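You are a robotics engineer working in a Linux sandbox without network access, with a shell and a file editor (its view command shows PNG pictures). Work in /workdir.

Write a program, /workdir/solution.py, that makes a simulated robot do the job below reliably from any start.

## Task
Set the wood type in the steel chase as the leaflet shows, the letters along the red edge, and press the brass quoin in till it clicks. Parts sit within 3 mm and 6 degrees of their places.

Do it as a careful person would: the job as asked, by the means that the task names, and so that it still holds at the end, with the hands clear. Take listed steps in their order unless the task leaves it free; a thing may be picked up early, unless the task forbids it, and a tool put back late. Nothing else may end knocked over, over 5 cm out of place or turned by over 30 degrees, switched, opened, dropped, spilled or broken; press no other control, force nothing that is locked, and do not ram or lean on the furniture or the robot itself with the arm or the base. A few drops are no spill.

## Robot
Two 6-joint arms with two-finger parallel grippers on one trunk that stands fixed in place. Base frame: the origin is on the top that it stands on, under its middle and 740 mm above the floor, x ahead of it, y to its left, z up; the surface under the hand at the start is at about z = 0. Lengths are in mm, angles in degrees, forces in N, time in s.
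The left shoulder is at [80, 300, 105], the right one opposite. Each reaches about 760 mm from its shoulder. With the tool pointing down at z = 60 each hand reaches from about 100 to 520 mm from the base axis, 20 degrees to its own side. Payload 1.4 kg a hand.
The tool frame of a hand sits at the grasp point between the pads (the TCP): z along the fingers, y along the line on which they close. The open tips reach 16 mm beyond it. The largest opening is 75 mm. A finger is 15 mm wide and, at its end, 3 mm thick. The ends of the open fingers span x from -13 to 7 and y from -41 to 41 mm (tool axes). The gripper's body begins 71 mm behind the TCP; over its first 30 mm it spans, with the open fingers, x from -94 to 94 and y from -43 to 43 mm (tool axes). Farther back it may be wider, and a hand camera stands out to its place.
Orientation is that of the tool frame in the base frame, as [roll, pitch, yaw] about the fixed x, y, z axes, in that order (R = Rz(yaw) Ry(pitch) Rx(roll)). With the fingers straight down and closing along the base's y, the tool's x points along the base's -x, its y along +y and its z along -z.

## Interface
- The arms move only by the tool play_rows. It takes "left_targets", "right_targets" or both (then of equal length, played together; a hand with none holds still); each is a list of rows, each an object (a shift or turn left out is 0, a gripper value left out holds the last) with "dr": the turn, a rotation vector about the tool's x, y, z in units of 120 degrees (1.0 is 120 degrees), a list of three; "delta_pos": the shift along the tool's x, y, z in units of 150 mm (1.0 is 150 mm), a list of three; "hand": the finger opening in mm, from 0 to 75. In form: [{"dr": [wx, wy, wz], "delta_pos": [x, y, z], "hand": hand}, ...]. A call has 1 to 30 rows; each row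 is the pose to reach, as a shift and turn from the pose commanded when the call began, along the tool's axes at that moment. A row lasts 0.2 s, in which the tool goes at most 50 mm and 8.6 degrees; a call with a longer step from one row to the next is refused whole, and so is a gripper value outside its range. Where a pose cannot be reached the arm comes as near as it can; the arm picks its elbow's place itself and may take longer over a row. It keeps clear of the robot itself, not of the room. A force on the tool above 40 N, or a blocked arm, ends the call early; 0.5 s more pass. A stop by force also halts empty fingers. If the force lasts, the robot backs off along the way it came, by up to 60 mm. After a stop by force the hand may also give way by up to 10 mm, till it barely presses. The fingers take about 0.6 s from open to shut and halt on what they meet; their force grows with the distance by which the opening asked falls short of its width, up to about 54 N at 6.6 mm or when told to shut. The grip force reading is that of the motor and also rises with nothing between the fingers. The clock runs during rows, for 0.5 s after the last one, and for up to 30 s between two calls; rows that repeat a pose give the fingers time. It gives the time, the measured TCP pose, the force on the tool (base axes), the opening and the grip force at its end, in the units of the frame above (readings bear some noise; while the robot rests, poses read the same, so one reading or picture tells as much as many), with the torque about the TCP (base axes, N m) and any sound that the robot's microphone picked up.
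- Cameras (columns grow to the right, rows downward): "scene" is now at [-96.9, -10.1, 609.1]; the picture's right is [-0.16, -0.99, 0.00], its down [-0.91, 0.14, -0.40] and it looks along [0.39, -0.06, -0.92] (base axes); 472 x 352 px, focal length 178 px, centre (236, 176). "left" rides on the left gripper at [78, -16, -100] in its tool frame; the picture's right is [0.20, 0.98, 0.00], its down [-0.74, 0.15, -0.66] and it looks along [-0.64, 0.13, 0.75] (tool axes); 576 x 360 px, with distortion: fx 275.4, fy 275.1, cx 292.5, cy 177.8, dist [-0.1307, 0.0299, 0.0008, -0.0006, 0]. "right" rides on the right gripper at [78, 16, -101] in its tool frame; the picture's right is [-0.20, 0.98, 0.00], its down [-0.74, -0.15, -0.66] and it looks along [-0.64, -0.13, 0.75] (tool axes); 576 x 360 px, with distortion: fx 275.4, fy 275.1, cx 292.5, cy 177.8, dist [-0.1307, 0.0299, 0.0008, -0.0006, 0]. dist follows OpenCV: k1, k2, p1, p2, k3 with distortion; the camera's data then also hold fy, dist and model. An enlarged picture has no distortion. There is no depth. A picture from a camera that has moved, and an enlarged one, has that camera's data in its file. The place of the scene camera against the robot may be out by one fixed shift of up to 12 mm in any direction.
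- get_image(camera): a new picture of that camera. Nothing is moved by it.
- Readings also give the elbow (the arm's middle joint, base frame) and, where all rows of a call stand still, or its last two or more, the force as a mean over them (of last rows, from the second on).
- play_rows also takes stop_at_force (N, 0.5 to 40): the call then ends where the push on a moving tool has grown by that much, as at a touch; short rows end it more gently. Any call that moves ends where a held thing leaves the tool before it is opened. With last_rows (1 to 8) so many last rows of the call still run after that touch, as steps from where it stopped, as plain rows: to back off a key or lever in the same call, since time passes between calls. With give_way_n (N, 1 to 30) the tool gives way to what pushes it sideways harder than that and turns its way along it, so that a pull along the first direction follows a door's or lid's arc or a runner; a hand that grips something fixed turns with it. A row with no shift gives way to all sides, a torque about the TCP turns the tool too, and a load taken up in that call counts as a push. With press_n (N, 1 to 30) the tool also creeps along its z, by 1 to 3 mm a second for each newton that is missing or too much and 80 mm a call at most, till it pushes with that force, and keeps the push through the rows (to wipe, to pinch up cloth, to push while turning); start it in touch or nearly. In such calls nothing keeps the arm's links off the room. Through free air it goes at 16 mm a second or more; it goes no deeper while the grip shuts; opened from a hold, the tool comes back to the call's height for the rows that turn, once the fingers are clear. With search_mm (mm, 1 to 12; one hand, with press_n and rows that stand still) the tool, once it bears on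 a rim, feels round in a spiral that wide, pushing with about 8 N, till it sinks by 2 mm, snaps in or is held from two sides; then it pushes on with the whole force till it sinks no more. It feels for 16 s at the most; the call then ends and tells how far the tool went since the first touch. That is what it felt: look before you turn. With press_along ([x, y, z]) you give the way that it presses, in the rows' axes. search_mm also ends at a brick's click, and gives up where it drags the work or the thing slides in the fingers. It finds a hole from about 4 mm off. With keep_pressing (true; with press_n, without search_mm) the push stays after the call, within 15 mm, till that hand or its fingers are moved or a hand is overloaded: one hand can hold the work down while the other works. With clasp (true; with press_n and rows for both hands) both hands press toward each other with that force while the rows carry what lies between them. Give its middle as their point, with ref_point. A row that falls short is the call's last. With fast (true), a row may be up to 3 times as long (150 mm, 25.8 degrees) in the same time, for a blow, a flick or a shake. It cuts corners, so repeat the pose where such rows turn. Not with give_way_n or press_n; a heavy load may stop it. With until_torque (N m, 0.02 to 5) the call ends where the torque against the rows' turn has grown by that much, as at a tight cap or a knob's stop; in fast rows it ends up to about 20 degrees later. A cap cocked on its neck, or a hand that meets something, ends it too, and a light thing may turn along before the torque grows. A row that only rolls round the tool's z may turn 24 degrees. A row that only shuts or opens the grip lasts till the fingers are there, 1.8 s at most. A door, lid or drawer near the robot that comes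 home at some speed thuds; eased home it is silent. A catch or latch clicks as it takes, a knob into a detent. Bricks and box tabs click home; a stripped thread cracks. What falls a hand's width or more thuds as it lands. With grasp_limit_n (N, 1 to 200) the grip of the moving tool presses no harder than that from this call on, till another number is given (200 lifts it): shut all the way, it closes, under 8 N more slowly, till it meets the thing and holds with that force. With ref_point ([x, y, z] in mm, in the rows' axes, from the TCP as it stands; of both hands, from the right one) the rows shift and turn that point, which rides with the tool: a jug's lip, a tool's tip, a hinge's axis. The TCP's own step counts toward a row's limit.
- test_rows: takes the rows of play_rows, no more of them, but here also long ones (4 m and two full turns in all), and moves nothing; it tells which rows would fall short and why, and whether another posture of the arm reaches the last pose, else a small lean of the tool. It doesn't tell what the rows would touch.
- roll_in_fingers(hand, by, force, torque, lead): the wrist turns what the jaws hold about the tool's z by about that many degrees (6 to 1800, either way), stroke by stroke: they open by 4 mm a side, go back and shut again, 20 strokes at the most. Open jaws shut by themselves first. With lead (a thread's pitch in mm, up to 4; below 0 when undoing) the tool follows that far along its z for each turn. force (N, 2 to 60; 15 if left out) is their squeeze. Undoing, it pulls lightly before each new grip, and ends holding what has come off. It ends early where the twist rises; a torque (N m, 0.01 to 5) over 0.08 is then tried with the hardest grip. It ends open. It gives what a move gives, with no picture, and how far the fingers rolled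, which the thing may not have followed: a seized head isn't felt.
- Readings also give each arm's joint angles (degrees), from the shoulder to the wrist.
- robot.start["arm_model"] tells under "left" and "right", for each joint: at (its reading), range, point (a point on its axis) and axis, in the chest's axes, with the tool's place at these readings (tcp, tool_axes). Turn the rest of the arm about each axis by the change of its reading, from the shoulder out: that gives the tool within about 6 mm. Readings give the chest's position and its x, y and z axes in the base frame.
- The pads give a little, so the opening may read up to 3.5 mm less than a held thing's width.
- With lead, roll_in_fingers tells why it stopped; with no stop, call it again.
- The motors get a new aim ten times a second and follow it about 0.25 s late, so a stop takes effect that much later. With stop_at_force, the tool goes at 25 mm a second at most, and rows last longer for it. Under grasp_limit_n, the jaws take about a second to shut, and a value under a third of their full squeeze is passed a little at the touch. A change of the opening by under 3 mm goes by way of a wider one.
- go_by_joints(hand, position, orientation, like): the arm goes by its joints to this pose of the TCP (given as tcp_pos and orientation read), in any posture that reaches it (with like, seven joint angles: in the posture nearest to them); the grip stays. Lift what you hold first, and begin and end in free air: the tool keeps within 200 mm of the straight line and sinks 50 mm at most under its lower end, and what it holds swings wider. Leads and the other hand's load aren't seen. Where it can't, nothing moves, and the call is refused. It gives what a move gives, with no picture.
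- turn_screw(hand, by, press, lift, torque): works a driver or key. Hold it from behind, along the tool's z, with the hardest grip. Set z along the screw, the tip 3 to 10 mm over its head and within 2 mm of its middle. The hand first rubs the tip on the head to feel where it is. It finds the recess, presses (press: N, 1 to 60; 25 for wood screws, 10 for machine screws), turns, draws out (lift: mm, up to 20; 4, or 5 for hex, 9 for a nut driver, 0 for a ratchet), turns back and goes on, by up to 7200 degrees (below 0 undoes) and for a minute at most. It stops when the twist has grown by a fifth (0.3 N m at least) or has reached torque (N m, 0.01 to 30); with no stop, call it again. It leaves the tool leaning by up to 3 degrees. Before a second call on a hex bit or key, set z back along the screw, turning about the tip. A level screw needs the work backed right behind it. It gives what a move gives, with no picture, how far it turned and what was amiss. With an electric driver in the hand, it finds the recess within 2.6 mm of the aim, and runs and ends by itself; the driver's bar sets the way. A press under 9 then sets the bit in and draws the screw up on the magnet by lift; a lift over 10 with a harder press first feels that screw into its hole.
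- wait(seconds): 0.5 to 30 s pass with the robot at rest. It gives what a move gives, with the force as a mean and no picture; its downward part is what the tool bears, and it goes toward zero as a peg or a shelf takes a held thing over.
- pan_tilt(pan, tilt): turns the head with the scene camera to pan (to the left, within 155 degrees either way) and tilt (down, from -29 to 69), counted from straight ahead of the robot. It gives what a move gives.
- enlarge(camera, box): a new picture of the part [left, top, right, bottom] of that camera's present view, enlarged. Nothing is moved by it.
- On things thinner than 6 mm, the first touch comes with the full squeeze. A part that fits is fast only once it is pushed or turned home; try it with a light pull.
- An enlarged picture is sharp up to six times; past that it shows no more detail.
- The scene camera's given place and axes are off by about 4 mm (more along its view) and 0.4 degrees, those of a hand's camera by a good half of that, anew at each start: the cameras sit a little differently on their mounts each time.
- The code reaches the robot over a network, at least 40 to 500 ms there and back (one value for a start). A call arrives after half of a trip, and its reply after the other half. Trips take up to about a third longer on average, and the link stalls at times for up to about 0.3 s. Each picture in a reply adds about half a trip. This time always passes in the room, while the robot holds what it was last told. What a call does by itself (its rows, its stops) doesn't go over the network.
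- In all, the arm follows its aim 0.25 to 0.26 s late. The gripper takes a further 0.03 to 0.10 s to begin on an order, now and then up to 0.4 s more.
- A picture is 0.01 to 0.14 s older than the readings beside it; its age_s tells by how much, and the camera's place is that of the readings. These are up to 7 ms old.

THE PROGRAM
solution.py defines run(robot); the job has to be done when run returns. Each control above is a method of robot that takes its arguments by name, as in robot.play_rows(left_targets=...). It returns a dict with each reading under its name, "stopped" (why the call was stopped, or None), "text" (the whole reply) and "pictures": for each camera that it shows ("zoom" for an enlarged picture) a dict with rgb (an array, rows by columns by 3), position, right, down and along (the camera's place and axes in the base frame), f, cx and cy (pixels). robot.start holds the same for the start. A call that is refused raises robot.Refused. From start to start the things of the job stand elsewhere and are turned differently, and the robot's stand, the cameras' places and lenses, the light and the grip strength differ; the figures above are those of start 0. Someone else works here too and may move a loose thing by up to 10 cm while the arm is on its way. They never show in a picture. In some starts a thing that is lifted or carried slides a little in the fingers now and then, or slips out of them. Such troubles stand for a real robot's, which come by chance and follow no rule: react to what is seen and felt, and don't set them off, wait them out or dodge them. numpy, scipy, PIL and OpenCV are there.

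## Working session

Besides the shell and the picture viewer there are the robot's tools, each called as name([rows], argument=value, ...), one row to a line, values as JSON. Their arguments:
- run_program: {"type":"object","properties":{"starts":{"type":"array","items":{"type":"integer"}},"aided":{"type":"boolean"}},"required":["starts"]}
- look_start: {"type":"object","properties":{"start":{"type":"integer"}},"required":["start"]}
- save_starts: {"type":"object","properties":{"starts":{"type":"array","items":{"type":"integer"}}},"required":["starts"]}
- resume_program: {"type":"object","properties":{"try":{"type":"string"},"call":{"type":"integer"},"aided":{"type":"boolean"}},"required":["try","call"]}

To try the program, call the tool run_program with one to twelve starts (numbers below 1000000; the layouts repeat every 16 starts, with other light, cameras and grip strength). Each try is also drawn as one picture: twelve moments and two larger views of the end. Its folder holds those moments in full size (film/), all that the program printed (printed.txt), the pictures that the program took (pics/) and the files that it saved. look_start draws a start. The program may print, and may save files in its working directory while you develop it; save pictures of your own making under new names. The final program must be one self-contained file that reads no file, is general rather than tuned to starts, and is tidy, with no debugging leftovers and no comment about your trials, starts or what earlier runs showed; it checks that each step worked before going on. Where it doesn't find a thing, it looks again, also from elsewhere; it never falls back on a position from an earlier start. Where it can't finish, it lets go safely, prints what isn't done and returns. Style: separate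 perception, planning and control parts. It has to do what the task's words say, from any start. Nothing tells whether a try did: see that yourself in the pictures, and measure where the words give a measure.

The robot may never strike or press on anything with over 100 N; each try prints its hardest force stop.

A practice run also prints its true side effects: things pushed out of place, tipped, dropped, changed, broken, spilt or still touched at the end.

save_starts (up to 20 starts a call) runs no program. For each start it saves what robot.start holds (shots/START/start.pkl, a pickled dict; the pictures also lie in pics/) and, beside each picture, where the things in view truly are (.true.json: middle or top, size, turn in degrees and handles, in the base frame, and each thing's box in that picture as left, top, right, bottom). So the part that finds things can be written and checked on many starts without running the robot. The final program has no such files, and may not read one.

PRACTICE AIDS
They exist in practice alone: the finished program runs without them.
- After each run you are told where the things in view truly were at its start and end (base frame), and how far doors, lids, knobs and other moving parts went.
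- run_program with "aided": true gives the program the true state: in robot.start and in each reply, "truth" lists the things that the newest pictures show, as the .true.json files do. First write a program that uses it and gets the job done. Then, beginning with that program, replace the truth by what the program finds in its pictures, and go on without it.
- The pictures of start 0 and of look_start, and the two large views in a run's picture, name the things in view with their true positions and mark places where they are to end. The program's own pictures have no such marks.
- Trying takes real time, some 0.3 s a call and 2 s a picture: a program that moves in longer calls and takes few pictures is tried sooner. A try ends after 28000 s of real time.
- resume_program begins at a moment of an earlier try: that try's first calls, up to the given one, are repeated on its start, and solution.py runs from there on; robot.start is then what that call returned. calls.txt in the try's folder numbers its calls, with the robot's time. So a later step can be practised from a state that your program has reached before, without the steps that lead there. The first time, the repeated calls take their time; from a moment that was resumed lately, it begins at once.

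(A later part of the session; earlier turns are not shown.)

```bash
cd /workdir; cat src/p2_view*
```

```text
# ======================================================================================
# Perception: pictures, and where they were taken
# ======================================================================================

MAT_TONE = np.array([-0.4, 2.5, 0.0])


class View:
    """A picture with its lens and the pose of its camera."""

    def __init__(self, picture):
        self.rgb = picture["rgb"]
        self.size = np.array(self.rgb.shape[1::-1])
        self.focal = np.array([picture["f"], picture.get("fy", picture["f"])])
        self.centre = np.array([picture["cx"], picture["cy"]]) - 0.5
        self.distortion = np.array(picture.get("dist", np.zeros(5)), float)
        axes = np.array([picture["right"], picture["down"], picture["along"]], float).T
        self.pose = pose_of(picture["position"], Rotation.from_matrix(axes).as_matrix())
        self.clear = np.pad(np.ones(self.size[::-1] - 4, bool), 2)

    @property
    def eye(self):
        return self.pose[:3, 3]

    def _bend(self, flat):
        k1, k2, p1, p2, k3 = self.distortion
        x, y = flat[..., 0], flat[..., 1]
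        r2 = np.minimum(x * x + y * y, 3)
        gain = r2 * (k1 + r2 * (k2 + r2 * k3))
        return np.stack([x * gain + 2 * p1 * x * y + p2 * (r2 + 2 * x * x),
                         y * gain + 2 * p2 * x * y + p1 * (r2 + 2 * y * y)], -1)

    def project(self, points):
        local = (np.asarray(points, float) - self.eye) @ self.pose[:3, :3]
        flat = local[..., :2] / np.maximum(local[..., 2:], 1)
        if self.distortion.any():
            flat = flat + self._bend(flat)
        return flat * self.focal + self.centre

    def rays(self, pixels):
        """Directions of pixels in the camera's own axes."""
        bent = flat = (np.asarray(pixels, float) - self.centre) / self.focal
        for _ in range(10 if self.distortion.any() else 0):
            flat = bent - self._bend(flat)
        return np.concatenate([flat, np.ones_like(flat[..., :1])], -1)

    def on_level(self, pixels, height):
        """Where the rays of pixels meet the level plane at that height."""
        rays = self.rays(pixels) @ self.pose[:3, :3].T
        return self.eye + rays * (height - self.eye[2]) / np.minimum(rays[..., 2:], -1e-3)

    def shows(self, pixels):
        """Which pixels lie in the picture and aren't hidden by the robot."""
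        columns, rows = np.moveaxis(np.clip(np.round(pixels), 0, self.size - 1).astype(int), -1, 0)
        return self.clear[rows, columns]

    def hide(self, points):
        """Marks the hull of these points as blocked from sight."""
        corners = np.clip(self.project(points), -9000, 9000).astype(np.int32)
        self.clear = cv2.fillConvexPoly(self.clear.astype(np.uint8), cv2.convexHull(corners), 0) > 0

    def scale(self, point):
        """Pixels per mm at that point."""
        return self.focal[0] / max((point - self.eye) @ self.pose[:3, 2], 1)

    @cached_property
    def colours(self):
        return cv2.GaussianBlur(self.rgb.astype(np.float32), (0, 0), 0.7)

    @cached_property
    def raw_tones(self):
        return np.log(self.colours + 15) @ np.float32([[1, 0.17, 0.5], [0, 0.17, -1], [-1, 0.17, 0.5]])

    @cached_property
    def cast(self):
        """The colour cast, as judged by the mat."""
        few = self.raw_tones[::3, ::3].reshape(-1, 3)
        cool = few[(few[:, 0] < -0.12) & (few[:, 1] > 2.1)]
        return np.float32((np.median(cool, 0) - MAT_TONE) * [1, 0, 1]) if len(cool) > 0.02 * len(few) else 0

    @cached_property
    def tones(self):
        """Warmth, lightness and purpleness."""
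        return self.raw_tones - self.cast

    @cached_property
    def blue(self):
        return is_blue(self.tones)


def match_exposure(tiles, whole):
    """Gives enlarged parts of a picture the exposure of the whole."""
    for tile in tiles:
        small = cv2.resize(tile.rgb, (40, 30), interpolation=cv2.INTER_AREA)
        pixels = (np.dstack(np.meshgrid(np.arange(40), np.arange(30))) + 0.5) * tile.size / [40, 30]
        wanted = sample(whole.colours, tile.rays(pixels)[..., :2] * whole.focal + whole.centre)
        fair = np.maximum(small, wanted).max(2) < 235
        if fair.sum() > 20:
            tile.rgb = tile.rgb * np.float32(wanted[fair].mean(0) / small[fair].mean(0))


def top_view(views, low, high, height, scale):
    """Views from one eye, pieced together as a picture of the level area from low to high."""
    eye = views[0].eye
    columns, rows = ((np.array(high) - low)[::-1] * scale).astype(int)
    top = View({"rgb": np.zeros((rows, columns, 3), np.float32), "f": (eye[2] - height) * scale,
                "cx": (high[1] - eye[1]) * scale, "cy": (high[0] - eye[0]) * scale,
                "position": eye, "right": -EY, "down": -EX, "along": -EZ})
    ground = top.on_level(np.dstack(np.meshgrid(np.arange(columns), np.arange(rows))), height)
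    shown = np.zeros((rows, columns), bool)
    for view in views:
        corners = view.size * box_corners([0, 0], [1, 1])
        reached = np.clip(top.project(view.on_level(corners, height)), 0, top.size).astype(int)
        (left, upper), (right, lower) = (reached.min(0), reached.max(0)) if len(views) > 1 else ((0, 0), top.size)
        if left < right and upper < lower:
            area = np.s_[upper:lower, left:right]
            pixels = view.project(ground[area])
            taken = view.shows(pixels)
            painted = taken | ~shown[area] & ((pixels >= 0) & (pixels < view.size)).all(2)
            top.rgb[area][painted] = sample(view.rgb, pixels)[painted]
            shown[area] |= taken
    top.clear &= shown
    return top


def sample(image, pixels):
    """The image's values at these (rows x columns x 2) pixel positions."""
    pixels = np.asarray(pixels, np.float32)
    return cv2.remap(image, pixels[..., 0], pixels[..., 1], cv2.INTER_LINEAR,
                     borderMode=cv2.BORDER_REPLICATE)


def is_blue(tones):
    return tones[..., 0] < MAT_TONE[0] / 2


def finger_point(view, y):
    """The point of the finger that ends near this y, in a view that is posed in tool axes."""
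    ys, zs = np.arange(y - 12, y + 12, 0.1), np.arange(2, 32, 0.1)
    pixels = view.project(np.stack(np.broadcast_arrays(APEX[0], ys[None], zs[:, None]), -1))
    light = sample(view.colours[..., 2], pixels)
    dark = light < (np.percentile(light, 2) + np.median(light[-80:])) / 2
    if not dark[0].any():
        return None
    patches = cv2.connectedComponents(np.uint8(dark))[1]
    finger = patches == np.bincount(patches[0][dark[0]]).argmax()
    last = np.flatnonzero(np.r_[99, finger.sum(1)] > 12)[-1] - 1
    beyond = is_blue(sample(view.tones, pixels))[last + 5:]
    if last < 30 or finger[last - 20].sum() > 75 or not beyond.size or beyond.mean() < 0.9:
        return None
    return np.array([APEX[0], ys[np.nonzero(finger[last - 6:last])[1]].mean(), zs[last]])


def mount_from_fingers(view, opening):
    """The camera's pose in the tool frame, shifted till the open fingers show where they are."""
    apart = opening + 2 * APEX[1]
    points = [finger_point(view, side * apart / 2) for side in (-1, 1)]
    if any(point is None for point in points):
        return None
    rays = unit(np.array(points) - view.eye)
    lengths, misfit, _, _ = np.linalg.lstsq(rays.T * [-1, 1], apart * EY, rcond=None)
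    shift = APEX * [1, 0, 1] - view.eye - lengths @ rays / 2
    return shifted(view.pose, shift) if misfit[0] < 1.5 and norm(shift) < 10 else None


def grid_lines(view):
    """Rays to points on the mat's light lines, and the planes through the eye that hold them."""
    image = cv2.GaussianBlur(view.rgb.astype(np.float32), (0, 0), 1.0)
    on_mat = cv2.erode((view.blue & view.clear).astype(np.uint8), np.ones((7, 7)), borderValue=0) > 0
    grey = np.log(image.mean(2) + 5)
    gx, gy, gxx, gyy, gxy = (cv2.Sobel(grey, cv2.CV_32F, dx, dy, scale=2 ** (dx + dy) / 16)
                             for dx, dy in ((1, 0), (0, 1), (2, 0), (0, 2), (1, 1)))
    root = np.hypot((gxx - gyy) / 2, gxy)
    across, along = (gxx + gyy) / 2 - root, (gxx + gyy) / 2 + root
    angle = np.arctan2(cv2.GaussianBlur(-gxy, (0, 0), 1.5), cv2.GaussianBlur((gyy - gxx) / 2, (0, 0), 1.5)) / 2
    offset = -(gx * np.cos(angle) + gy * np.sin(angle)) / np.minimum(across, -1e-6)
    found = on_mat & (across < -0.006) & (np.abs(offset) < 0.6) & (np.abs(along) < -0.5 * across)
    normals = np.stack([np.cos(angle[found]), np.sin(angle[found])], 1)
    pixels = np.argwhere(found)[:, ::-1] + offset[found][:, None] * normals
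    if len(pixels) < 50:
        return np.zeros((0, 3)), np.zeros((0, 3))
    tangents, tree = normals[:, ::-1] * [-1, 1], cKDTree(pixels)
    for span in (4, 9):
        (miss_a, a), (miss_b, b) = tree.query(pixels + span * tangents), tree.query(pixels - span * tangents)
        met = np.maximum(miss_a, miss_b) < 1.3
        tangents = np.where(met[:, None], unit(pixels[a] - pixels[b]), tangents)
    rays = view.rays(pixels[met])
    return rays, unit(np.cross(rays, view.rays((pixels + tangents)[met])))


def square_to_grid(rotation, planes):
    """Turns the camera till the lines run along the axes; tells for each line the axis it crosses."""
    for tolerance in (0.15, 0.1, 0.07, 0.05, 0.03, 0.02, 0.02, 0.02):
        normals = planes @ rotation.T
        crosses = (np.abs(normals[:, 1]) > np.abs(normals[:, 0])).astype(int)
        directions = np.eye(3)[1 - crosses]
        misfit = (normals * directions).sum(1)
        slope = np.cross(normals, directions)
        weighted = slope.T / (1 + (misfit / tolerance) ** 2) ** 2
        rotation = turn(np.degrees(-np.linalg.solve(weighted @ slope + 0.05 * np.eye(3), weighted @ misfit))) @ rotation
    return rotation, crosses, np.abs(misfit) < 0.08


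def grid_guesses(rotation, eye, rays, crosses):
    """Camera poses near this one at which the lines fall into step with the grid, best first."""
    few = slice(None, None, len(rays) // 500 + 1)
    rays, crosses = rays[few], crosses[few]
    heights = eye[2] + np.arange(-18, 18.1, 0.4)
    guesses = []
    for lean in itertools.product((-0.5, 0, 0.5), repeat=2):
        leaned = turn(np.r_[lean, 0] * min(1, 200 / eye[2])) @ rotation
        flat = rays @ leaned.T
        flat = flat[:, :2] / -flat[:, 2:]
        weight = np.exp(-((flat - np.median(flat, 0)) ** 2).sum(1) / 0.6)
        beat = np.stack([np.exp(2j * np.pi / GRID * np.outer(heights, flat[crosses == k, k]).astype(np.float32))
                         @ weight[crosses == k] for k in (0, 1)], 1)
        best = np.abs(beat).sum(1).argmax()
        position = np.r_[-np.angle(beat[best]) * GRID / (2 * np.pi), heights[best]]
        guesses.append((np.abs(beat[best]).sum(), pose_of(position, leaned)))
    return [pose for _, pose in sorted(guesses, key=lambda guess: -guess[0])]


def lock_to_grid(camera, rays, crosses, focal):
    """Refines a camera pose on the grid; gives it with its information and the share of lines met."""
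    axes = np.eye(3)[crosses]
    for tolerance in (3, 2, 1.5, 1, 0.7, 0.5, 0.4, 0.4):
        world = rays @ camera[:3, :3].T
        reach = (world * axes).sum(1) / -world[:, 2]
        gradient = camera[2, 3] * (axes + reach[:, None] * EZ) / -world[:, 2:]
        mm_per_pixel = norm(gradient, axis=1) / focal
        misfit = ((camera[crosses, 3] + camera[2, 3] * reach + GRID / 2) % GRID - GRID / 2) / mm_per_pixel
        slope = np.c_[axes[:, :2], reach, np.radians(np.cross(world, gradient))] / mm_per_pixel[:, None]
        weighted = slope.T / (1 + (misfit / tolerance) ** 2) ** 2
        information = weighted @ slope + 1e-3 * np.eye(6)
        camera = nudged(camera, -np.linalg.solve(information, weighted @ misfit))
    share = min(np.mean(np.abs(misfit[crosses == k]) < 0.8) for k in (0, 1))
    return camera, information, share


def locate_on_grid(views, grid):
    """The true pose of the camera that took these views, to the nearest grid cell of its given
    pose; None where too little of the mat shows. grid is the frame of a crossing of lines."""
    rays, planes = (np.vstack(each) for each in zip(*map(grid_lines, views)))
    given = inverse(grid) @ views[0].pose
    below = (rays @ given[:3, :3].T)[:, 2] < -0.4 * norm(rays, axis=1)
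    few = slice(None, None, int(below.sum()) // 12000 + 1)
    rays, planes = rays[below][few], planes[below][few]
    if len(rays) < 400:
        return None
    rotation, crosses, straight = square_to_grid(given[:3, :3], planes)
    rays, crosses = rays[straight], crosses[straight]
    if min(np.sum(crosses == 0), np.sum(crosses == 1)) < 120:
        return None
    for guess in grid_guesses(rotation, given[:3, 3], rays, crosses)[:4]:
        camera, information, share = lock_to_grid(guess, rays, crosses, views[0].focal[0])
        if share > 0.8 and np.linalg.inv(information)[2, 2] < 0.5 ** 2:
            middle = np.median(rays, 0)
            spots = [pose[:3, 3] - pose[:3, :3] @ middle * pose[2, 3] / (pose[2, :3] @ middle)
                     for pose in (given, camera)]
            return grid @ shifted(camera, np.round((spots[0] - spots[1]) / GRID) * GRID)
    return None


@dataclass
class Mat:
    """The cutting mat; its pose is that of the middle of its top, where two lines cross."""
    pose: np.ndarray

    def inset(self, points):
        """How far inside the mat's border points lie."""
        return (MAT_SIZE / 2 - np.abs(apply(inverse(self.pose), points)[..., :2])).min(-1)

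    @property
    def corners(self):
        return apply(self.pose, box_corners([*-MAT_SIZE / 2, 0], [*MAT_SIZE / 2, 0]))

    def borders_near(self, point, reach):
        """The outward directions of the borders within reach of a point."""
        local = apply(inverse(self.pose), point)
        inset = MAT_SIZE / 2 - np.abs(local[:2])
        return [self.pose[:3, k] * np.sign(local[k]) for k in (0, 1) if abs(inset[k]) < reach and inset.min() > -reach]


def sight_mat(whole):
    """Roughly the pose of the mat in a whole picture of the table; None where it doesn't show."""
    rough = top_view([whole], *TABLE, MAT_TOP, 0.25)
    blue = cv2.morphologyEx((rough.blue & rough.clear).astype(np.uint8), cv2.MORPH_OPEN, np.ones((7, 7)))
    if blue.sum() < 2000:
        return None
    spots = rough.on_level(np.argwhere(blue)[:, ::-1], MAT_TOP)
    middle, _, angle = cv2.minAreaRect(spots[:, :2].astype(np.float32))
    return pose_of([*middle, MAT_TOP], turn(EZ * ((angle + 45) % 90 - 45)))


def find_mat(whole, tiles, grid):
    """The mat that was sighted at the pose grid, from a whole picture and its enlarged tiles.
    These views get their true pose."""
    camera = locate_on_grid(tiles, grid)
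    if camera is None:
        return None
    central = whole.project(grid[:3, 3])
    whole.pose = camera
    drift = grid[:3, 3] - whole.on_level(central, MAT_TOP)
    grid, camera = shifted(grid, drift), shifted(camera, drift)
    for view in (whole, *tiles):
        view.pose = camera
    fine = top_view(tiles, *TABLE, MAT_TOP, 0.5)
    cells = np.dstack(np.meshgrid(np.arange(-30, 30) + 0.5, np.arange(-65, 65) + 0.5, [0], indexing="ij"))
    pixels = fine.project(apply(grid, GRID * cells))
    votes = (np.where(is_blue(sample(fine.tones, pixels)), 1, -0.3) * fine.shows(pixels)).astype(np.float32)
    cover = cv2.matchTemplate(votes, np.ones((MAT_SIZE / GRID).astype(int), np.float32), cv2.TM_CCORR)
    corner = GRID * (cells[np.unravel_index(cover.argmax(), cover.shape)][:2] - 0.5)
    return Mat(grid @ pose_of([*(corner + MAT_SIZE / 2), 0]))
```

```bash
cd /workdir; cat src/p3_things*
```

```text
# ======================================================================================
# Perception: finding things and measuring their poses
# ======================================================================================

LEVEL = 20      # the height at which top views show things where they are
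SIDES = [turn(90 * axis) for axis in (0 * EX, EX, -EX, 2 * EX, EY, -EY)]    # that a part may rest on


@dataclass(eq=False)
class Thing:
    """A thing where it was last seen."""
    kind: Kind
    pose: np.ndarray
    score: float = 0.0      # how well it matched its picture, up to 1
    range: float = 0.0      # and from how far that was taken

    @property
    def middle(self):
        return apply(self.pose, self.kind.middle)

    @property
    def corners(self):
        return apply(self.pose, box_corners(self.kind.low, self.kind.high))

    @property
    def tilt(self):
        return math.degrees(math.acos(np.clip(self.pose[2, 2], -1, 1)))

    @property
    def is_on_end(self):
        return not self.kind.is_block and abs(self.pose[2, 0]) > 0.7

    @property
    def is_sure(self):
        return self.score > (0.72 if self.kind.is_block else 0.6)

    def covers(self, points, margin):
        """Which points lie over its footprint, widened by a margin."""
        return (np.abs(apply(inverse(self.pose), points)[..., :2]) < self.kind.high[:2] + margin).all(-1)

    def distance(self, points):
        """How far points lie outside it; below 0 inside."""
        local = apply(inverse(self.pose), points)
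        beyond = np.array([np.maximum(low - local, local - high) for low, high in self.kind.solids])
        return (norm(np.maximum(beyond, 0), axis=-1) + np.minimum(beyond.max(-1), 0)).min(0)


@dataclass
class Ground:
    """What parts rest on: the table, the mat, and level things on it."""
    mat: Mat
    supports: list = field(default_factory=list)

    def height(self, points):
        heights = np.where(self.mat.inset(points) > 0, MAT_TOP, 0.0)
        if self.supports and self.supports[0].distance(points).min() < 40:
            for thing in self.supports:
                local = apply(inverse(thing.pose), points)[..., :2]
                for low, high in thing.kind.solids:
                    over = ((local > low[:2] + 1) & (local < high[:2] - 1)).all(-1)
                    heights = np.maximum(heights, over * (thing.pose[2, 3] + high[2] + RELIEF * thing.kind.is_block))
        return heights

    def slopes_near(self, spot, reach):
        """The directions in which a part near this spot may lean."""
        if self.supports and self.supports[0].distance(spot * [1, 1, 0] + MAT_TOP * EZ) < reach - 8:
            return [sign * axis for sign in (1, -1) for axis in self.supports[0].pose[:3, :2].T]
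        return self.mat.borders_near(spot, reach)

    def underside(self, kind, pose):
        """The outline of the face that a thing lies on, and which of its points are corners."""
        axis = np.abs(pose[2, :3]).argmax()
        corners = box_corners(kind.low, kind.high - EZ * RELIEF * (kind.is_block and axis != 2))
        face = corners[corners[:, axis] == corners[(corners @ pose[2, :3]).argmin(), axis]][[0, 1, 3, 2]]
        shares = np.arange(0, 1, 1 / 160)[:, None, None]
        outline = (face + shares * (np.roll(face, -1, 0) - face)).transpose(1, 0, 2).reshape(-1, 3)
        return apply(pose, outline), np.arange(len(outline)) % 160 == 0

    def rested(self, kind, pose):
        """The pose raised or lowered till the thing touches the ground."""
        outline, _ = self.underside(kind, pose)
        return shifted(pose, EZ * (self.height(outline) - outline[:, 2]).max())

    def settled(self, kind, pose):
        """The pose tipped till the thing's middle can sink no lower, and whether its ground is uneven."""
        for _ in range(3):
            outline, corner = self.underside(kind, pose)
            heights, middle = self.height(outline), apply(pose, kind.middle)
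            if np.ptp(heights) == 0:
                up = pose[:3, np.abs(pose[2, :3]).argmax()]
                rotation = turn_onto(up * np.sign(up[2]), EZ) @ pose[:3, :3]
                return self.rested(kind, pose_of(middle - rotation @ kind.middle, rotation)), False
            used = corner | (heights != np.roll(heights, 1)) | (heights != np.roll(heights, -1))
            levers = np.c_[np.ones(used.sum()), (outline[used] - middle)[:, :2]]
            rise, along_x, along_y = linprog([1, 0, 0], -levers, (outline[:, 2] - heights)[used],
                                             bounds=[(None, None), (-0.3, 0.3), (-0.3, 0.3)]).x
            rotation = turn(np.degrees([along_y, -along_x, 0])) @ pose[:3, :3]
            pose = pose_of(middle + rise * EZ - rotation @ kind.middle, rotation)
            if math.hypot(along_x, along_y) < 0.02:
                break
        return pose, True


def is_behind(eye, points, low, high):
    """Which points lie behind a box as seen from the eye."""
    ways = points - eye
    shares = (np.array([low, high])[:, None] - eye) / np.where(ways == 0, 1e-9, ways)
    return shares.min(0).max(-1) < np.minimum(shares.max(0).min(-1), 1 - 0.7 / norm(ways, axis=-1))


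def unhidden(view, points, others):
    """Which points none of these things hides."""
    seen = np.ones(len(points), bool)
    for other in others:
        if norm(other.middle - points.mean(0)) < other.kind.width / 2 + np.ptp(points, axis=0).max() / 2 + 45:
            for low, high in other.kind.solids:
                seen &= ~is_behind(apply(inverse(other.pose), view.eye), apply(inverse(other.pose), points), low, high)
    return seen


def edges_in(view, kind, pose, others=()):
    """The edges of a thing that face the eye and that no other thing hides."""
    edges = kind.edges.at(pose)
    turned_to = edges.facing(view.eye).max(1) > np.where(edges.inked, 0.25, 0.04)
    return edges.only(turned_to & unhidden(view, edges.points, others))


def edge_pixels(view, edges):
    """Where edges lie in the picture, and their normals; on a glyph these point out of the ink."""
    pixels = view.project(edges.points)
    along = unit(view.project(edges.points + 0.1 * edges.tangents) - pixels)
    return pixels, along[:, ::-1] * [-1, 1]


def find_edges(view, edges, reach):
    """For each edge point: how many pixels along its normal the picture's edge lies, and its strength."""
    pixels, normals = edge_pixels(view, edges)
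    count = math.ceil(4 * reach) + 4
    offsets = np.arange(-count, count + 1) / 2
    track = pixels[:, None] + offsets[:, None] * normals[:, None]
    tones = sample(view.tones, track)
    steps = tones[:, 2:] - tones[:, :-2]
    strength = np.where(edges.inked[:, None], np.maximum(steps[..., 0], 0), norm(steps, axis=2))
    inner = strength[:, 2:-2]
    peaks = (inner >= strength[:, 1:-3]) & (inner >= strength[:, 3:-1])
    merit = peaks * inner / (inner + 0.08) * np.exp(-(offsets[3:-3] / reach) ** 2 / 2)
    rows, best = np.arange(len(pixels))[:, None], merit.argmax(1)[:, None]
    colours = sample(view.colours, track)[rows, best + np.arange(7)]
    change = colours[:, -1] - colours[:, 0]
    shares = ((colours - colours[:, :1]) * change[:, None]).sum(2) / ((change ** 2).sum(1, keepdims=True) + 1e-3)
    found = offsets[best[:, 0] + 3] + np.clip((0.5 - shares).sum(1) / 2, -1, 1)
    strength = (peaks * inner)[rows, best][:, 0] * view.shows(pixels + found[:, None] * normals)
    return found, strength / (strength + 0.03), pixels, normals


def fit(view, kind, pose, doubts, reach=2.5, others=(), ground=None):
    """Fits a pose to the picture. It is held to the given one within doubts (mm, degrees, or their
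    information matrix), or to one of rest where a ground is given. reach is the search in mm."""
    expected, scale = pose, view.scale(pose[:3, 3])
    for width in np.maximum(reach * scale * np.array([1, 0.8, 0.6, 0.45, 0.3, 0.2, 0.15]), 1):
        edges = edges_in(view, kind, pose, others)
        if len(edges.points) < 10:
            break
        found, weights, pixels, normals = find_edges(view, edges, width)
        gradient = np.stack([((view.project(edges.points + 0.1 * axis) - pixels) * normals).sum(1) * 10
                             for axis in np.eye(3)], 1)
        slope = np.c_[gradient, np.radians(np.cross(edges.points - pose[:3, 3], gradient))]
        if ground:
            expected, uneven = ground.settled(kind, pose)
            lean = 0.6 if kind.is_block else 0.25
            doubts = [3, 3, 0.3, lean, lean, 5] if uneven else [3, 3, 0.05, 0.1, 0.1, 5]
        prior, step = doubts if np.ndim(doubts) == 2 else spread(doubts), np.zeros(6)
        for _ in range(3):
            weighted = slope.T * weights / (1 + ((found - slope @ step) / (0.7 * width)) ** 2) ** 2
            step = np.linalg.solve(weighted @ slope + prior, weighted @ found + prior @ step_between(pose, expected))
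        pose = nudged(pose, step)
    return Thing(kind, pose, match(view, kind, pose, others), norm(pose[:3, 3] - view.eye))


def fit_resting(view, kind, pose, ground, others=(), reach=2.5):
    """Fits a thing that lies still."""
    return fit(view, kind, ground.settled(kind, pose)[0], None, reach, others, ground)


def fit_in_chase(view, part, home, others):
    """Fits a part that was left on the chase's floor near the pose home, or that rides on something there."""
    x, y, _ = apply(inverse(home), part.pose[:3, 3])
    starts = [home @ pose_of([x * part.kind.is_block, near, 0]) for near in (y, y - 2.5, y + 2.5)]
    axes = np.kron(np.eye(2), home[:3, :3])
    doubts = axes @ spread([3 if part.kind.is_block else 0.1, 3, 0.1, 0.2, 0.2, 4]) @ axes.T
    flat = max((fit(view, part.kind, start, doubts, 1.5, others) for start in starts), key=lambda thing: thing.score)
    raised = max((fit(view, part.kind, start, [3, 3, 4, 6, 6, 4], 2.5, others)
                  for start in (flat.pose, part.pose, shifted(flat.pose, 5 * EZ))), key=lambda thing: thing.score)
    trace('   flat/raised', round(flat.score, 2), round(raised.score, 2), step_between(flat.pose, raised.pose).round(1))
    return raised if raised.score > flat.score + 0.08 and flat.score < (0.85 if part.kind.is_block else 0.52) else flat


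def fit_held(view, kind, tool, expected):
    """Fits a part in the fingers. A picture says little of depth, so the part is taken to be as
    expected unless it has plainly slid or swung."""
    axes = np.kron(np.eye(2), tool[:3, :3])
    doubts = axes @ spread([4, 0.5, 4, 1, 8, 1]) @ axes.T
    seen = fit(view, kind, expected, doubts, 2)
    if not seen.is_sure:
        pinch = tool @ pose_of(EZ * (TIP - 4))
        starts = [shifted(nudged(pinch, np.r_[0, 0, 0, swing * tool[:3, 1]]) @ inverse(pinch) @ expected, -sink * EZ)
                  for swing in (0, -10, 10, -22, 22, -38, 38) for sink in (0, 4, 8)]
        seen = max([seen] + [fit(view, kind, start, doubts, 2) for start in starts], key=lambda thing: thing.score)
    slide = seen.middle - apply(expected, kind.middle)
    across = slide @ unit(np.cross(seen.middle - view.eye, tool[:3, 1]))
    swing = step_between(expected, seen.pose)[3:] @ tool[:3, 1]
    moved = np.greater(np.abs([across, swing]), (1.8, 3.5) if kind.is_block else (3.2, 2.2)).any()
    trace('fit_held', round(seen.score, 2), (slide @ tool[:3, :3]).round(1), 'across', round(across, 1), 'swing', round(swing, 1))
    return seen if seen.score > 0.4 and moved else Thing(kind, expected, seen.score)


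def glyph_misfit(view, part):
    """How far the picture's edges lie off the glyph's, in mm, once shift, stretch and blur are allowed for."""
    edges = edges_in(view, part.kind, part.pose)
    edges = edges.only(edges.inked)
    found, weights, pixels, normals = find_edges(view, edges, 0.45 * view.scale(part.middle))
    slope = np.stack([((view.project(edges.points + 0.1 * axis) - pixels) * normals).sum(1) * 10
                      for axis in part.pose[:3, :2].T], 1)
    x, y, _ = apply(inverse(part.pose), edges.points).T[..., None]
    causes, trusted = np.c_[slope, slope * x, slope * y, np.ones(len(slope))], weights
    for _ in range(4):
        misses = found - causes @ np.linalg.lstsq(causes * trusted[:, None], found * trusted, rcond=None)[0]
        trusted = weights / (1 + misses ** 2)
    return np.average(np.minimum(np.abs(misses) / norm(slope, axis=1), 0.35), weights=weights ** 2 + 1e-6)


def right_way_round(view, part):
    """The part as it is or half turned, whichever its glyph bears out; an S is nearly the same both ways."""
    ways = [fit(view, part.kind, pose, [2, 2, 0.1, 0.1, 0.1, 0.5], 1.2) for pose in (part.pose, part.pose @ HALF_TURN)]
    plain, turned = (glyph_misfit(view, way) for way in ways)
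    trace('   S misfit', round(plain, 3), round(turned, 3))
    return replace(part, pose=part.pose @ HALF_TURN) if turned < 0.85 * plain else part


def glyph_match(view, kind, pose, others=()):
    """Correlation of the glyph with the picture, and the share of the face that it rests on."""
    points, ink = kind.face
    eye = apply(inverse(pose), view.eye)
    if unit(eye - EZ * kind.height)[2] < 0.2:
        return 0.0, 0.0
    behind = points + (points - eye) * RELIEF / (eye[2] - kind.height)
    world = apply(pose, points)
    pixels = view.project(world)
    used = ((np.abs(behind[..., :2]) < kind.high[:2] - 0.5).all(2) | (ink > 0.5)) & view.shows(pixels)
    used &= unhidden(view, world.reshape(-1, 3), others).reshape(used.shape)
    if used.mean() < 0.3:
        return 0.0, 0.0
    ink = cv2.GaussianBlur(ink, (0, 0), 1.6 / view.scale(pose[:3, 3]))[used]
    warmth = sample(view.tones[..., 0], pixels)[used]
    ink, warmth = ink - ink.mean(), warmth - warmth.mean()
    return -np.mean(ink * warmth) / (ink.std() + 1e-3) / math.hypot(warmth.std(), 0.035), used.mean()


def slit_match(view, pose, others):
    """How plainly the quoin's slit shows, up to 1; it passes where its top is out of sight."""
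    x, y = np.meshgrid(np.arange(-48, 49, 4), np.arange(-4.5, 4.6, 0.5))
    points = apply(pose, np.dstack([x, y, np.full(x.shape, QUOIN.height)]))
    pixels = view.project(points)
    shown = view.shows(pixels).all(0) & unhidden(view, points[9], others)
    if unit(view.eye - points[9, 12]) @ pose[:3, 2] < 0.35 or shown.sum() < 5:
        return 0.9
    warmth = np.median(sample(view.tones[..., 0], pixels)[:, shown], 1)
    return np.clip((min(warmth[:5].max(), warmth[-5:].max()) - warmth[5:-5].min()) / 0.1, 0, 1)


def body_match(view, kind, pose, others, inked):
    """The share of a thing's outline that is filled with its colour, or with ink if that should show."""
    high = np.r_[kind.high[:2], kind.body]
    low = kind.low + EZ * (kind is QUOIN) * (QUOIN.TAPER - 1)
    points = apply(pose, raster(*map(np.linspace, low + 1.2, high - 1.2, (12, 4, 4))))
    pixels = view.project(points)[None]
    shown = view.shows(pixels[0]) & unhidden(view, points, others)
    warmth, _, purple = sample(view.tones, pixels)[0][shown].T
    if kind is STRIP:
        fitting = (purple + 0.06 * warmth > 0) & (warmth > 0.1) & (purple < 0.25)
    elif kind is QUOIN:
        fitting = (purple + 0.2 * warmth < 0.02) & (warmth > -0.2)
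    else:
        fitting = (warmth > (-0.2 if inked else 0.25)) & ((purple > -0.26) & (purple < 0.25) | (kind is CHASE))
        if kind.is_block and np.sum(warmth > 0.3) < 0.12 * len(warmth):
            return 0.0
    return min(fitting.mean() / 0.9, 1) if shown.mean() > 0.25 else 0.0


def match(view, kind, pose, others=()):
    """How well a pose explains the picture: near 1 for the right one, under 0.5 for most others."""
    edges = edges_in(view, kind, pose, others)
    edges = edges.only(~edges.inked & view.shows(view.project(edges.points)))
    if len(edges.points) < 15:
        return 0.0
    tolerance = max(1.0, 0.5 * view.scale(pose[:3, 3]))
    found, weights, _, _ = find_edges(view, edges, 1.5 * tolerance)
    score = np.average(weights * np.exp(-(found / tolerance) ** 2 / 2), weights=np.where(edges.facing(view.eye).min(1) > 0, 0.4, 1))
    if kind is QUOIN:
        score *= 0.6 + 0.4 * slit_match(view, pose, others)
    if kind.is_block:
        glyph, share = glyph_match(view, kind, pose, others)
        score = 0.3 * score + 0.7 * glyph if share else 0.8 * score
    inked = kind is CHASE or (view.eye - apply(pose, EZ * kind.height)) @ pose[:3, 2] > 0
    return score * body_match(view, kind, pose, others, inked) ** 2


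class Finder:
    """Tries out poses of things about a spot of a top view."""

    STEP = 2        # pixels between the places tried
    BORDER = 110

    def __init__(self, top, ground):
        self.top, self.ground = top, ground

    @cached_property
    def responses(self):
        """How strong the edges of each direction are about each place: any edges, then those of ink."""
        top = self.top
        off_mat = cv2.dilate((~top.blue).astype(np.uint8), np.ones((3, 3))) * top.clear
        across, down = (cv2.Sobel(top.tones, cv2.CV_32F, dx, 1 - dx, scale=1 / 8) * off_mat[..., None] for dx in (1, 0))
        xx, yy, xy = (across ** 2).sum(2), (down ** 2).sum(2), (across * down).sum(2)
        plain = self._responses(np.sqrt(xx + yy), np.arctan2(2 * xy, xx - yy) / 2, 8, 0.025)
        inked = self._responses(np.hypot(across[..., 0], down[..., 0]), np.arctan2(down[..., 0], across[..., 0]), 16, 0.04)
        return np.pad(np.array(plain + inked), [(0, 0)] + [(self.BORDER, self.BORDER)] * 2)

    def _responses(self, strength, angle, count, half):
        strength, bins = (strength ** 2 / (strength ** 2 + half ** 2)).astype(np.float32), np.round(angle * 8 / np.pi) % count
        near = [cv2.dilate(strength * (bins == k), np.ones((3, 3)))[::self.STEP, ::self.STEP] for k in range(count)]
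        wide = [np.maximum(near[k], 0.75 * np.maximum(near[k - 1], near[(k + 1) % count])) for k in range(count)]
        return [cv2.GaussianBlur(each, (0, 0), 0.6) - 0.25 * np.mean(near, 0) for each in wide]

    def slide(self, kind, pose, reach):
        """The best merit of a pose shifted sideways by up to reach, and that pose."""
        edges = edges_in(self.top, kind, pose)
        edges = edges.only(slice(None, None, len(edges.points) // 110 + 1))
        pixels, normals = edge_pixels(self.top, edges)
        bins = np.round(np.arctan2(normals[:, 1], normals[:, 0]) * 8 / np.pi).astype(int)
        mm = self.STEP / self.top.scale(EZ * LEVEL)
        half = round(reach / mm)
        windows = np.lib.stride_tricks.sliding_window_view(self.responses, (2 * half + 1,) * 2, (1, 2))
        columns, rows = np.clip(np.round(pixels / self.STEP).astype(int) + self.BORDER - half, 0, np.array(windows.shape[2:0:-1]) - 1).T
        merits = windows[np.where(edges.inked, 8 + bins % 16, bins % 8), rows, columns].mean(0)
        place = np.array(np.unravel_index(merits.argmax(), merits.shape))
        return merits.max(), shifted(pose, np.r_[(half - place) * mm, 0])

    def stances(self, kind, spot, fallen):
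        """The ways in which a thing may rest near a spot: flat, or leaning on an edge."""
        sides = SIDES[1:6 if kind.is_block else 4 if kind is QUOIN else 2] if fallen else SIDES[:1]
        leans = [np.eye(3)]
        for outward in self.ground.slopes_near(spot, max(kind.width, kind.depth) / 2 + 14):
            leans += [turn(np.cross(EZ, outward) * angle) for angle in ((12, 21, 30) if kind.is_block else (5,))]
        step = 4 if not kind.is_block else 9 if kind is WORD else 12
        for side, lean, yaw in itertools.product(sides, leans, range(0, 180 if kind.reversible else 360, step)):
            rotation = lean @ turn(EZ * yaw) @ side
            yield pose_of(np.r_[spot[:2], 0] - rotation @ kind.middle, rotation)

    def guesses(self, kind, spot, fallen, count):
        """The most promising poses of a thing that covers this spot."""
        tried, heights = [], self.ground.height(spot + [[0, 0, 0], *(BALL[::3] * 12)])
        heights = [heights[0], heights.min()]
        for pose in self.stances(kind, spot, fallen):
            lowest = (pose[2, :3] * np.array([kind.low, kind.high])).min(0).sum() + pose[2, 3]
            flat = np.abs(pose[2, :3]).max() > 0.999
            pose[2, 3] += heights[0 if flat else 1] - lowest
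            tried.append(self.slide(kind, pose, max(16, kind.width * 0.45)))
        return [pose for _, pose in sorted(tried, key=lambda each: -each[0])[:count]]


def odd_spots(top, scene):
    """Which pixels of a top view may show a part: they stand out from the mat, the table or the chase."""
    places = top.on_level(np.dstack(np.meshgrid(*map(np.arange, top.size))), MAT_TOP)
    inset, (warmth, _, purple) = scene.mat.inset(places), np.moveaxis(top.tones, 2, 0)
    grey = np.uint8((np.abs(warmth) < 0.24) & (inset < -3) | ~top.clear)
    _, patches, sizes, _ = cv2.connectedComponentsWithStats(cv2.morphologyEx(grey, cv2.MORPH_OPEN, np.ones((5, 5))))
    robot = cv2.dilate(np.uint8((patches > 0) & (sizes[patches, cv2.CC_STAT_AREA] > 2000)), np.ones((11, 11))) > 0
    table = (inset < -4) & ~robot & (warmth > 0.25)
    warm_near = cv2.blur(np.float32((warmth > 0.3) & (purple < 0.25) & (inset > 1.5)), (31, 31)) > 0.08
    odd = (inset > 1.5) & ~top.blue & warm_near & (purple < 0.25)
    if table.sum() > 500:
        departure = norm((top.tones - np.median(top.tones[table], 0)) / [0.22, 0.2, 0.07], axis=2)
        sharp = norm(cv2.morphologyEx(top.tones, cv2.MORPH_GRADIENT, np.ones((3, 3))), axis=2) > 0.1
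        near_sharp = cv2.dilate(np.uint8(sharp & (inset < -4) & ~robot), np.ones((13, 13))) > 0
        odd |= (inset < -2.5) & (departure > 1) & near_sharp & ~robot & (places[..., 0] < scene.leaflet_foot - 6)
    if scene.chase:
        odd &= ~scene.chase.covers(places, 8) | (warmth > 0.3)
    return cv2.morphologyEx(np.uint8(odd & top.clear), cv2.MORPH_OPEN, np.ones((3, 3)))


def identify(finder, view, spot, scene, hunch=None):
    """The thing that best explains what lies at a spot; hunch is what was taken to lie there."""
    missing = scene.missing

    def merit(thing):
        return thing.score - 0.1 * (thing.tilt > 135) - 0.03 * (thing.tilt > 45) - 0.06 * (thing.kind not in missing)

    def fits(kinds, fallen):
        return [fit_resting(view, kind, pose, finder.ground, scene.things)
                for kind in kinds for pose in finder.guesses(kind, spot, fallen, 2 + fallen)]

    found = fits(scene.unset_kinds, False)
    if hunch:
        found.append(fit_resting(view, hunch.kind, hunch.pose, finder.ground, scene.things))
    best = max(found, key=merit)
    if best.score < 0.62 or not best.kind.is_block:
        found += fits([kind for kind in scene.unset_kinds if kind is best.kind or kind in missing and best.score < 0.62], True)
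    return max(found, key=merit)


def find_parts(finder, view, scene):
    """Adds the parts in a top view that aren't known yet; they are measured in the view it was made of."""
    top = finder.top
    odd, scale = odd_spots(top, scene), top.scale(EZ * LEVEL)

    def strike_out(points, margin):
        hull = cv2.convexHull(np.clip(top.project(points), -9000, 9000).astype(np.int32))
        cv2.fillConvexPoly(odd, hull, 0)
        cv2.polylines(odd, [hull], True, 0, round(2 * margin * scale))

    for part in scene.loose + scene.placed:
        strike_out(part.corners, 5)
    for _ in range(30):
        mass = cv2.GaussianBlur(odd.astype(np.float32), (0, 0), 6 * scale)
        if mass.max() < 0.17 or not scene.unset_kinds:
            break
        spot = top.on_level(np.unravel_index(mass.argmax(), mass.shape)[::-1], LEVEL)
        best = identify(finder, view, spot, scene)
        trace('seed', spot.round(), round(mass.max(), 2), best.kind.name, round(best.score, 2), best.middle.round(), round(best.tilt))
        if scene.admits(best):
            scene.loose.append(best)
            strike_out(best.corners, 5)
        strike_out(spot + 8 * BALL, 3)


def is_in_plain_view(view, part):
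    shown = view.shows(view.project(part.corners)) & (part.corners @ view.pose[:3, 2] > view.eye @ view.pose[:3, 2])
    return shown.all() and view.scale(part.middle) > 0.9 and unit(view.eye - part.middle)[2] > 0.55


def is_gone(view, part, others):
    """Whether the view plainly shows that a part isn't where it was."""
    return (is_in_plain_view(view, part)
            and fit(view, part.kind, part.pose, [2, 2, 1, 2, 2, 3], 2.5, others).score < min(0.3, 0.6 * part.score))


def find_chase(top):
    """The chase, found by its red edge."""
    red = np.uint8((top.tones[..., 2] > 0.3) & top.clear)
    found = []
    for outline in cv2.findContours(red, cv2.RETR_EXTERNAL, cv2.CHAIN_APPROX_NONE)[0]:
        middle, sides, angle = cv2.minAreaRect(top.on_level(outline[:, 0], MAT_TOP + WALL)[:, :2].astype(np.float32))
        if max(sides) > 100:
            for yaw in angle + 90 * (sides[1] > sides[0]) + np.array([0, 180]):
                pose = pose_of([*middle, MAT_TOP], turn(EZ * yaw)) @ pose_of(-EY * (OPENING[1] / 2 + 5.5))
                found.append(fit(top, CHASE, pose, [20, 20, 0.01, 0.01, 0.01, 20], 3))
    return max((chase for chase in found if chase.score > 0.45), key=lambda chase: chase.score, default=None)
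```

```bash
cd /workdir; cat src/p4_scene* src/p5_kin*
```

```text
@dataclass
class Scene:
    """All that is known of the table."""
    mat: Mat
    chase: Thing = None
    loose: list = field(default_factory=list)       # parts that lie about
    placed: list = field(default_factory=list)      # parts that are set, in the forme's order

    @property
    def things(self):
        return [self.chase, *self.loose, *self.placed] if self.chase else self.loose

    @property
    def ground(self):
        return Ground(self.mat, [self.chase, *self.placed] if self.chase else [])

    @property
    def leaflet_foot(self):
        return self.mat.pose[0, 3] + MAT_SIZE[0] / 2 + LEAFLET_GAP

    @property
    def unset_kinds(self):
        return list(dict.fromkeys(PARTS[len(self.placed):]))

    @property
    def missing(self):
        """The kinds of the parts that are neither set nor known to lie anywhere."""
        return list((Counter(PARTS) - Counter(part.kind for part in self.loose + self.placed)).elements())

    @property
    def doubtful(self):
        """The loose parts that matched poorly, seem to have fallen over, or are more than there are of their kind."""
        surplus = Counter(part.kind for part in self.loose + self.placed) - Counter(PARTS)
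        return [part for part in self.loose if not part.is_sure or part.tilt > 45 or part.kind in surplus]

    def around(self, thing):
        return [other for other in self.things if other is not thing]

    def admits(self, part):
        """Whether a sighting is good enough to go by, and isn't of a thing already known."""
        return part.score > 0.4 and all(other.distance(part.middle) > 1 for other in self.things)

    def is_in_chase(self, part):
        return self.chase.covers(apply(part.pose, part.kind.edges.points), -3).any()

    def move_chase(self, chase):
        """Takes in a new pose of the chase; the type in it goes along."""
        for part in self.placed:
            part.pose = chase.pose @ inverse(self.chase.pose) @ part.pose
        self.chase = chase

    def review(self, top, view):
        """Forgets the parts that have left this view, judges the doubtful ones anew where it is as near as
        their last one, and finds those that are new in it."""
        self.loose = [part for part in self.loose if not is_gone(view, part, self.around(part))]
        finder = Finder(top, self.ground)
        for part in self.doubtful:
            if norm(part.middle - view.eye) < 1.1 * part.range and is_in_plain_view(view, part) and is_in_plain_view(top, part):
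                self.loose.remove(part)
                seen = identify(finder, view, part.middle, self, part)
                trace('rejudge', part.kind.name, round(part.score, 2), round(part.tilt), '->', seen.kind.name, round(seen.score, 2), seen.middle.round(), round(seen.tilt))
                if self.admits(seen):
                    self.loose.append(seen)
        find_parts(finder, view, self)

    def take_in(self, top):
        """The same for a wide top view, in which the chase is looked for too."""
        chase = find_chase(top)
        if chase and (not self.chase or np.greater(gap_between(chase.pose, self.chase.pose), (4, 3)).any()):
            self.move_chase(chase)
        if self.chase:
            self.review(top, top)


def anchor(view, scene, expected, doubt):
    """Shifts a located view by whole grid cells till the scene shows where it is known to be, weighed
    against the expected place of its eye and that one's covariance. Tells whether it is beyond doubt."""
    if np.trace(doubt) < 2.5 ** 2 and norm((view.eye - expected)[:2]) < 3.5:
        return True
    cells, scale = 5, 0.5
    middle = view.on_level(view.size * [0.5, 0.35], MAT_TOP)[:2].clip(view.eye[:2] - 200, view.eye[:2] + 200)
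    top = top_view([view], middle - 160, middle + 160, MAT_TOP, scale)
    step = round(GRID * scale)
    drawn = np.full(top.size[::-1] + 2 * cells * step, -1, np.float32)
    outlines = [(scene.mat.corners, 1)]
    for points, value in outlines + [(thing.corners, -1) for thing in scene.things]:
        pixels = np.round(top.project(points)).astype(np.int32) + cells * step
        cv2.fillConvexPoly(drawn, cv2.convexHull(pixels), value)
    seen = np.float32(np.where(top.blue, 1, -1) * top.clear)
    agreement = cv2.matchTemplate(drawn, seen, cv2.TM_CCORR)[::step, ::step].ravel()
    shifts = GRID * np.array(list(itertools.product(range(cells, -cells - 1, -1), repeat=2))) @ scene.mat.pose[:3, :2].T
    misses = (view.eye + shifts - expected)[:, :2]
    surprise = ((misses @ np.linalg.inv(2 * doubt + 4 * np.eye(2))) * misses).sum(1)
    merits = agreement / 40 - surprise / 2
    view.pose = shifted(view.pose, shifts[merits.argmax()])
    return np.diff(np.sort(merits)[-2:])[0] > 4
# ======================================================================================
# Planning: the arm's kinematics
# ======================================================================================

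JOINTS = [0, 1, 3, 4, 5, 6]     # of the seven that are reported, the third never moves


class Trouble(Exception):
    """A step didn't go as planned."""


class Kinematics:
    """A base turn, three parallel joints, and a wrist whose two axes cross."""

    def __init__(self, model, chest):
        self.home_angles = np.array(model["at"])[JOINTS]
        self.limits = np.array(model["range"])[JOINTS]
        self.points = apply(chest, np.array(model["point"])[JOINTS])
        self.axes = unit(np.array(model["axis"])[JOINTS] @ chest[:3, :3].T)
        tool_axes = Rotation.from_matrix(np.array(model["tool_axes"]).T).as_matrix()
        self.home = chest @ pose_of(model["tcp"], tool_axes)
        self.wrist = self.points[5] + self.axes[5] * ((self.points[4] - self.points[5]) @ self.axes[5])

    def chain(self, angles):
        """The tool's pose, and each joint's point and axis."""
        moved, points, axes = np.eye(4), [], []
        for point, axis, angle in zip(self.points, self.axes, angles - self.home_angles):
            points.append(apply(moved, point))
            axes.append(moved[:3, :3] @ axis)
            rotation = turn(axis * angle)
            moved = moved @ pose_of(point - rotation @ point, rotation)
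        return moved @ self.home, np.array(points), np.array(axes)

    def forward(self, angles):
        return self.chain(angles)[0]

    def jacobian(self, angles):
        """The tool's step for a degree of each joint."""
        tool, points, axes = self.chain(angles)
        return np.vstack([np.radians(np.cross(axes, tool[:3, 3] - points)).T, axes.T])

    def folded(self, heading):
        """Joint angles with the hand drawn in to the base, and the base turned to this heading."""
        position = self.points[0] * [1, 1, 0] + turn(EZ * heading) @ [190, 0, 135]
        return self.solve(pose_of(position, upright(180 + heading)))

    def bones(self, angles):
        """The arm and its hand as rods with round ends: start, end, radius."""
        tool, (base, shoulder, elbow, bend, sway, _), axes = self.chain(angles)
        over = unit(np.cross(bend - elbow, axes[2]))
        hand = apply(tool, [[-44, 0, -165], [-44, 0, -105], [70, 0, -108], [-62, -30, -88], [-62, 30, -88],
                            [-12, -44, -55], [-12, 44, -55], [0, -40, 8], [0, 40, 8]])
        return [(base * [1, 1, 0], base * [1, 1, 0] + 60 * EZ, 42), (shoulder, shoulder, 50), (shoulder, elbow, 42),
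                (elbow, elbow + 50 * over + 0.25 * (bend - elbow), 52), (elbow + 45 * over, bend, 42),
                (bend, sway, 46), (hand[0], hand[1], 42), (hand[1], hand[2], 30), (hand[3], hand[4], 32),
                (hand[5], hand[6], 24), (hand[5], hand[7], 12), (hand[6], hand[8], 12)]

    def balls(self, angles):
        """The same as a string of balls: centre, radius, and whether it is one of the outer links."""
        return np.array([[*(start + (end - start) * share), radius, 3 <= index <= 6]
                         for index, (start, end, radius) in enumerate(self.bones(angles))
                         for share in np.linspace(0, 1, int(norm(end - start) / 45) + 2)])

    def base_gap(self, angles, points):
        """How far points of the hand keep from the arm's own shoulder, and from the box about its foot."""
        points = points - self.points[0] * [1, 1, 0]
        shoulder = turn(self.axes[0] * angles[0]) @ [12, 0, self.points[1, 2]]
        to_foot = norm(np.maximum(np.abs(points) - [37, 99, 61], 0), axis=1)
        return min(to_foot.min(), norm(points - shoulder, axis=1).min() - 64)

    def solve(self, tool):
        """The elbow-up joint angles for a tool pose, limits aside; None beyond the arm's length."""
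        (base, shoulder, elbow, bend, _, _), (up, side, _, _, sway, roll) = self.points, self.axes
        motion = tool @ inverse(self.home)
        wrist = apply(motion, self.wrist)
        heading = angle_about(up, self.wrist - base, wrist - base)
        back = turn(-up * heading)
        wrist, rest = base + back @ (wrist - base), back @ motion[:3, :3]
        level = np.cross(sway, side)
        sideways = np.clip(side @ rest @ roll, -1, 1)
        swayed = side * sideways + level * np.sign(level @ roll) * math.sqrt(1 - sideways ** 2)
        swing, pitch = angle_about(sway, roll, swayed), angle_about(side, swayed, rest @ roll)
        spin = angle_about(roll, side, turn(-sway * swing) @ turn(-side * pitch) @ rest @ side)
        reach = wrist - turn(side * pitch) @ (self.wrist - bend) - shoulder
        upper, lower = elbow - shoulder, bend - elbow
        cosine = (reach @ reach - upper @ upper - lower @ lower) / (2 * norm(upper) * norm(lower))
        if abs(cosine) > 1:
            return None
        fold = math.degrees(math.acos(cosine)) - angle_about(side, upper, lower)
        lift = angle_about(side, upper + turn(side * fold) @ lower, reach)
        angles = self.home_angles + [heading, lift, fold, pitch - lift - fold, swing, spin]
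        return (angles + 180) % 360 - 180

    def room(self, angles):
        """Degrees left to the nearest joint limit, or to an arm too straight or folded to be steady."""
        if angles is None:
            return -180
        return min((angles - self.limits[:, 0]).min(), (self.limits[:, 1] - angles).min(),
                   angles[2] - 22, 170 - angles[2])

    def sweep(self, start, end):
        """Joint angles, a row apart, of a swing in which the tool's height changes evenly."""
        heights = self.forward(start)[2, 3], self.forward(end)[2, 3]
        probes = [self.forward(start + (end - start) * k / 8) for k in range(9)]
        rates = np.max([gap_between(a, b) for a, b in zip(probes, probes[1:])], 0) * 8
        count = math.ceil(max(rates[0] / 36, rates[1] / 6.3, 1))
        path = []
        for share in np.interp(np.arange(1, count + 3), [0, 2, count, count + 2], [0, 1 / count, 1 - 1 / count, 1]) \
                if count > 2 else np.arange(1, count + 1) / count:
            angles = start + (end - start) * share
            tool = self.forward(angles)
            tool[2, 3] = heights[0] + (heights[1] - heights[0]) * share
            level = self.solve(tool)
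            path.append(angles if level is None else level)
        return path
```

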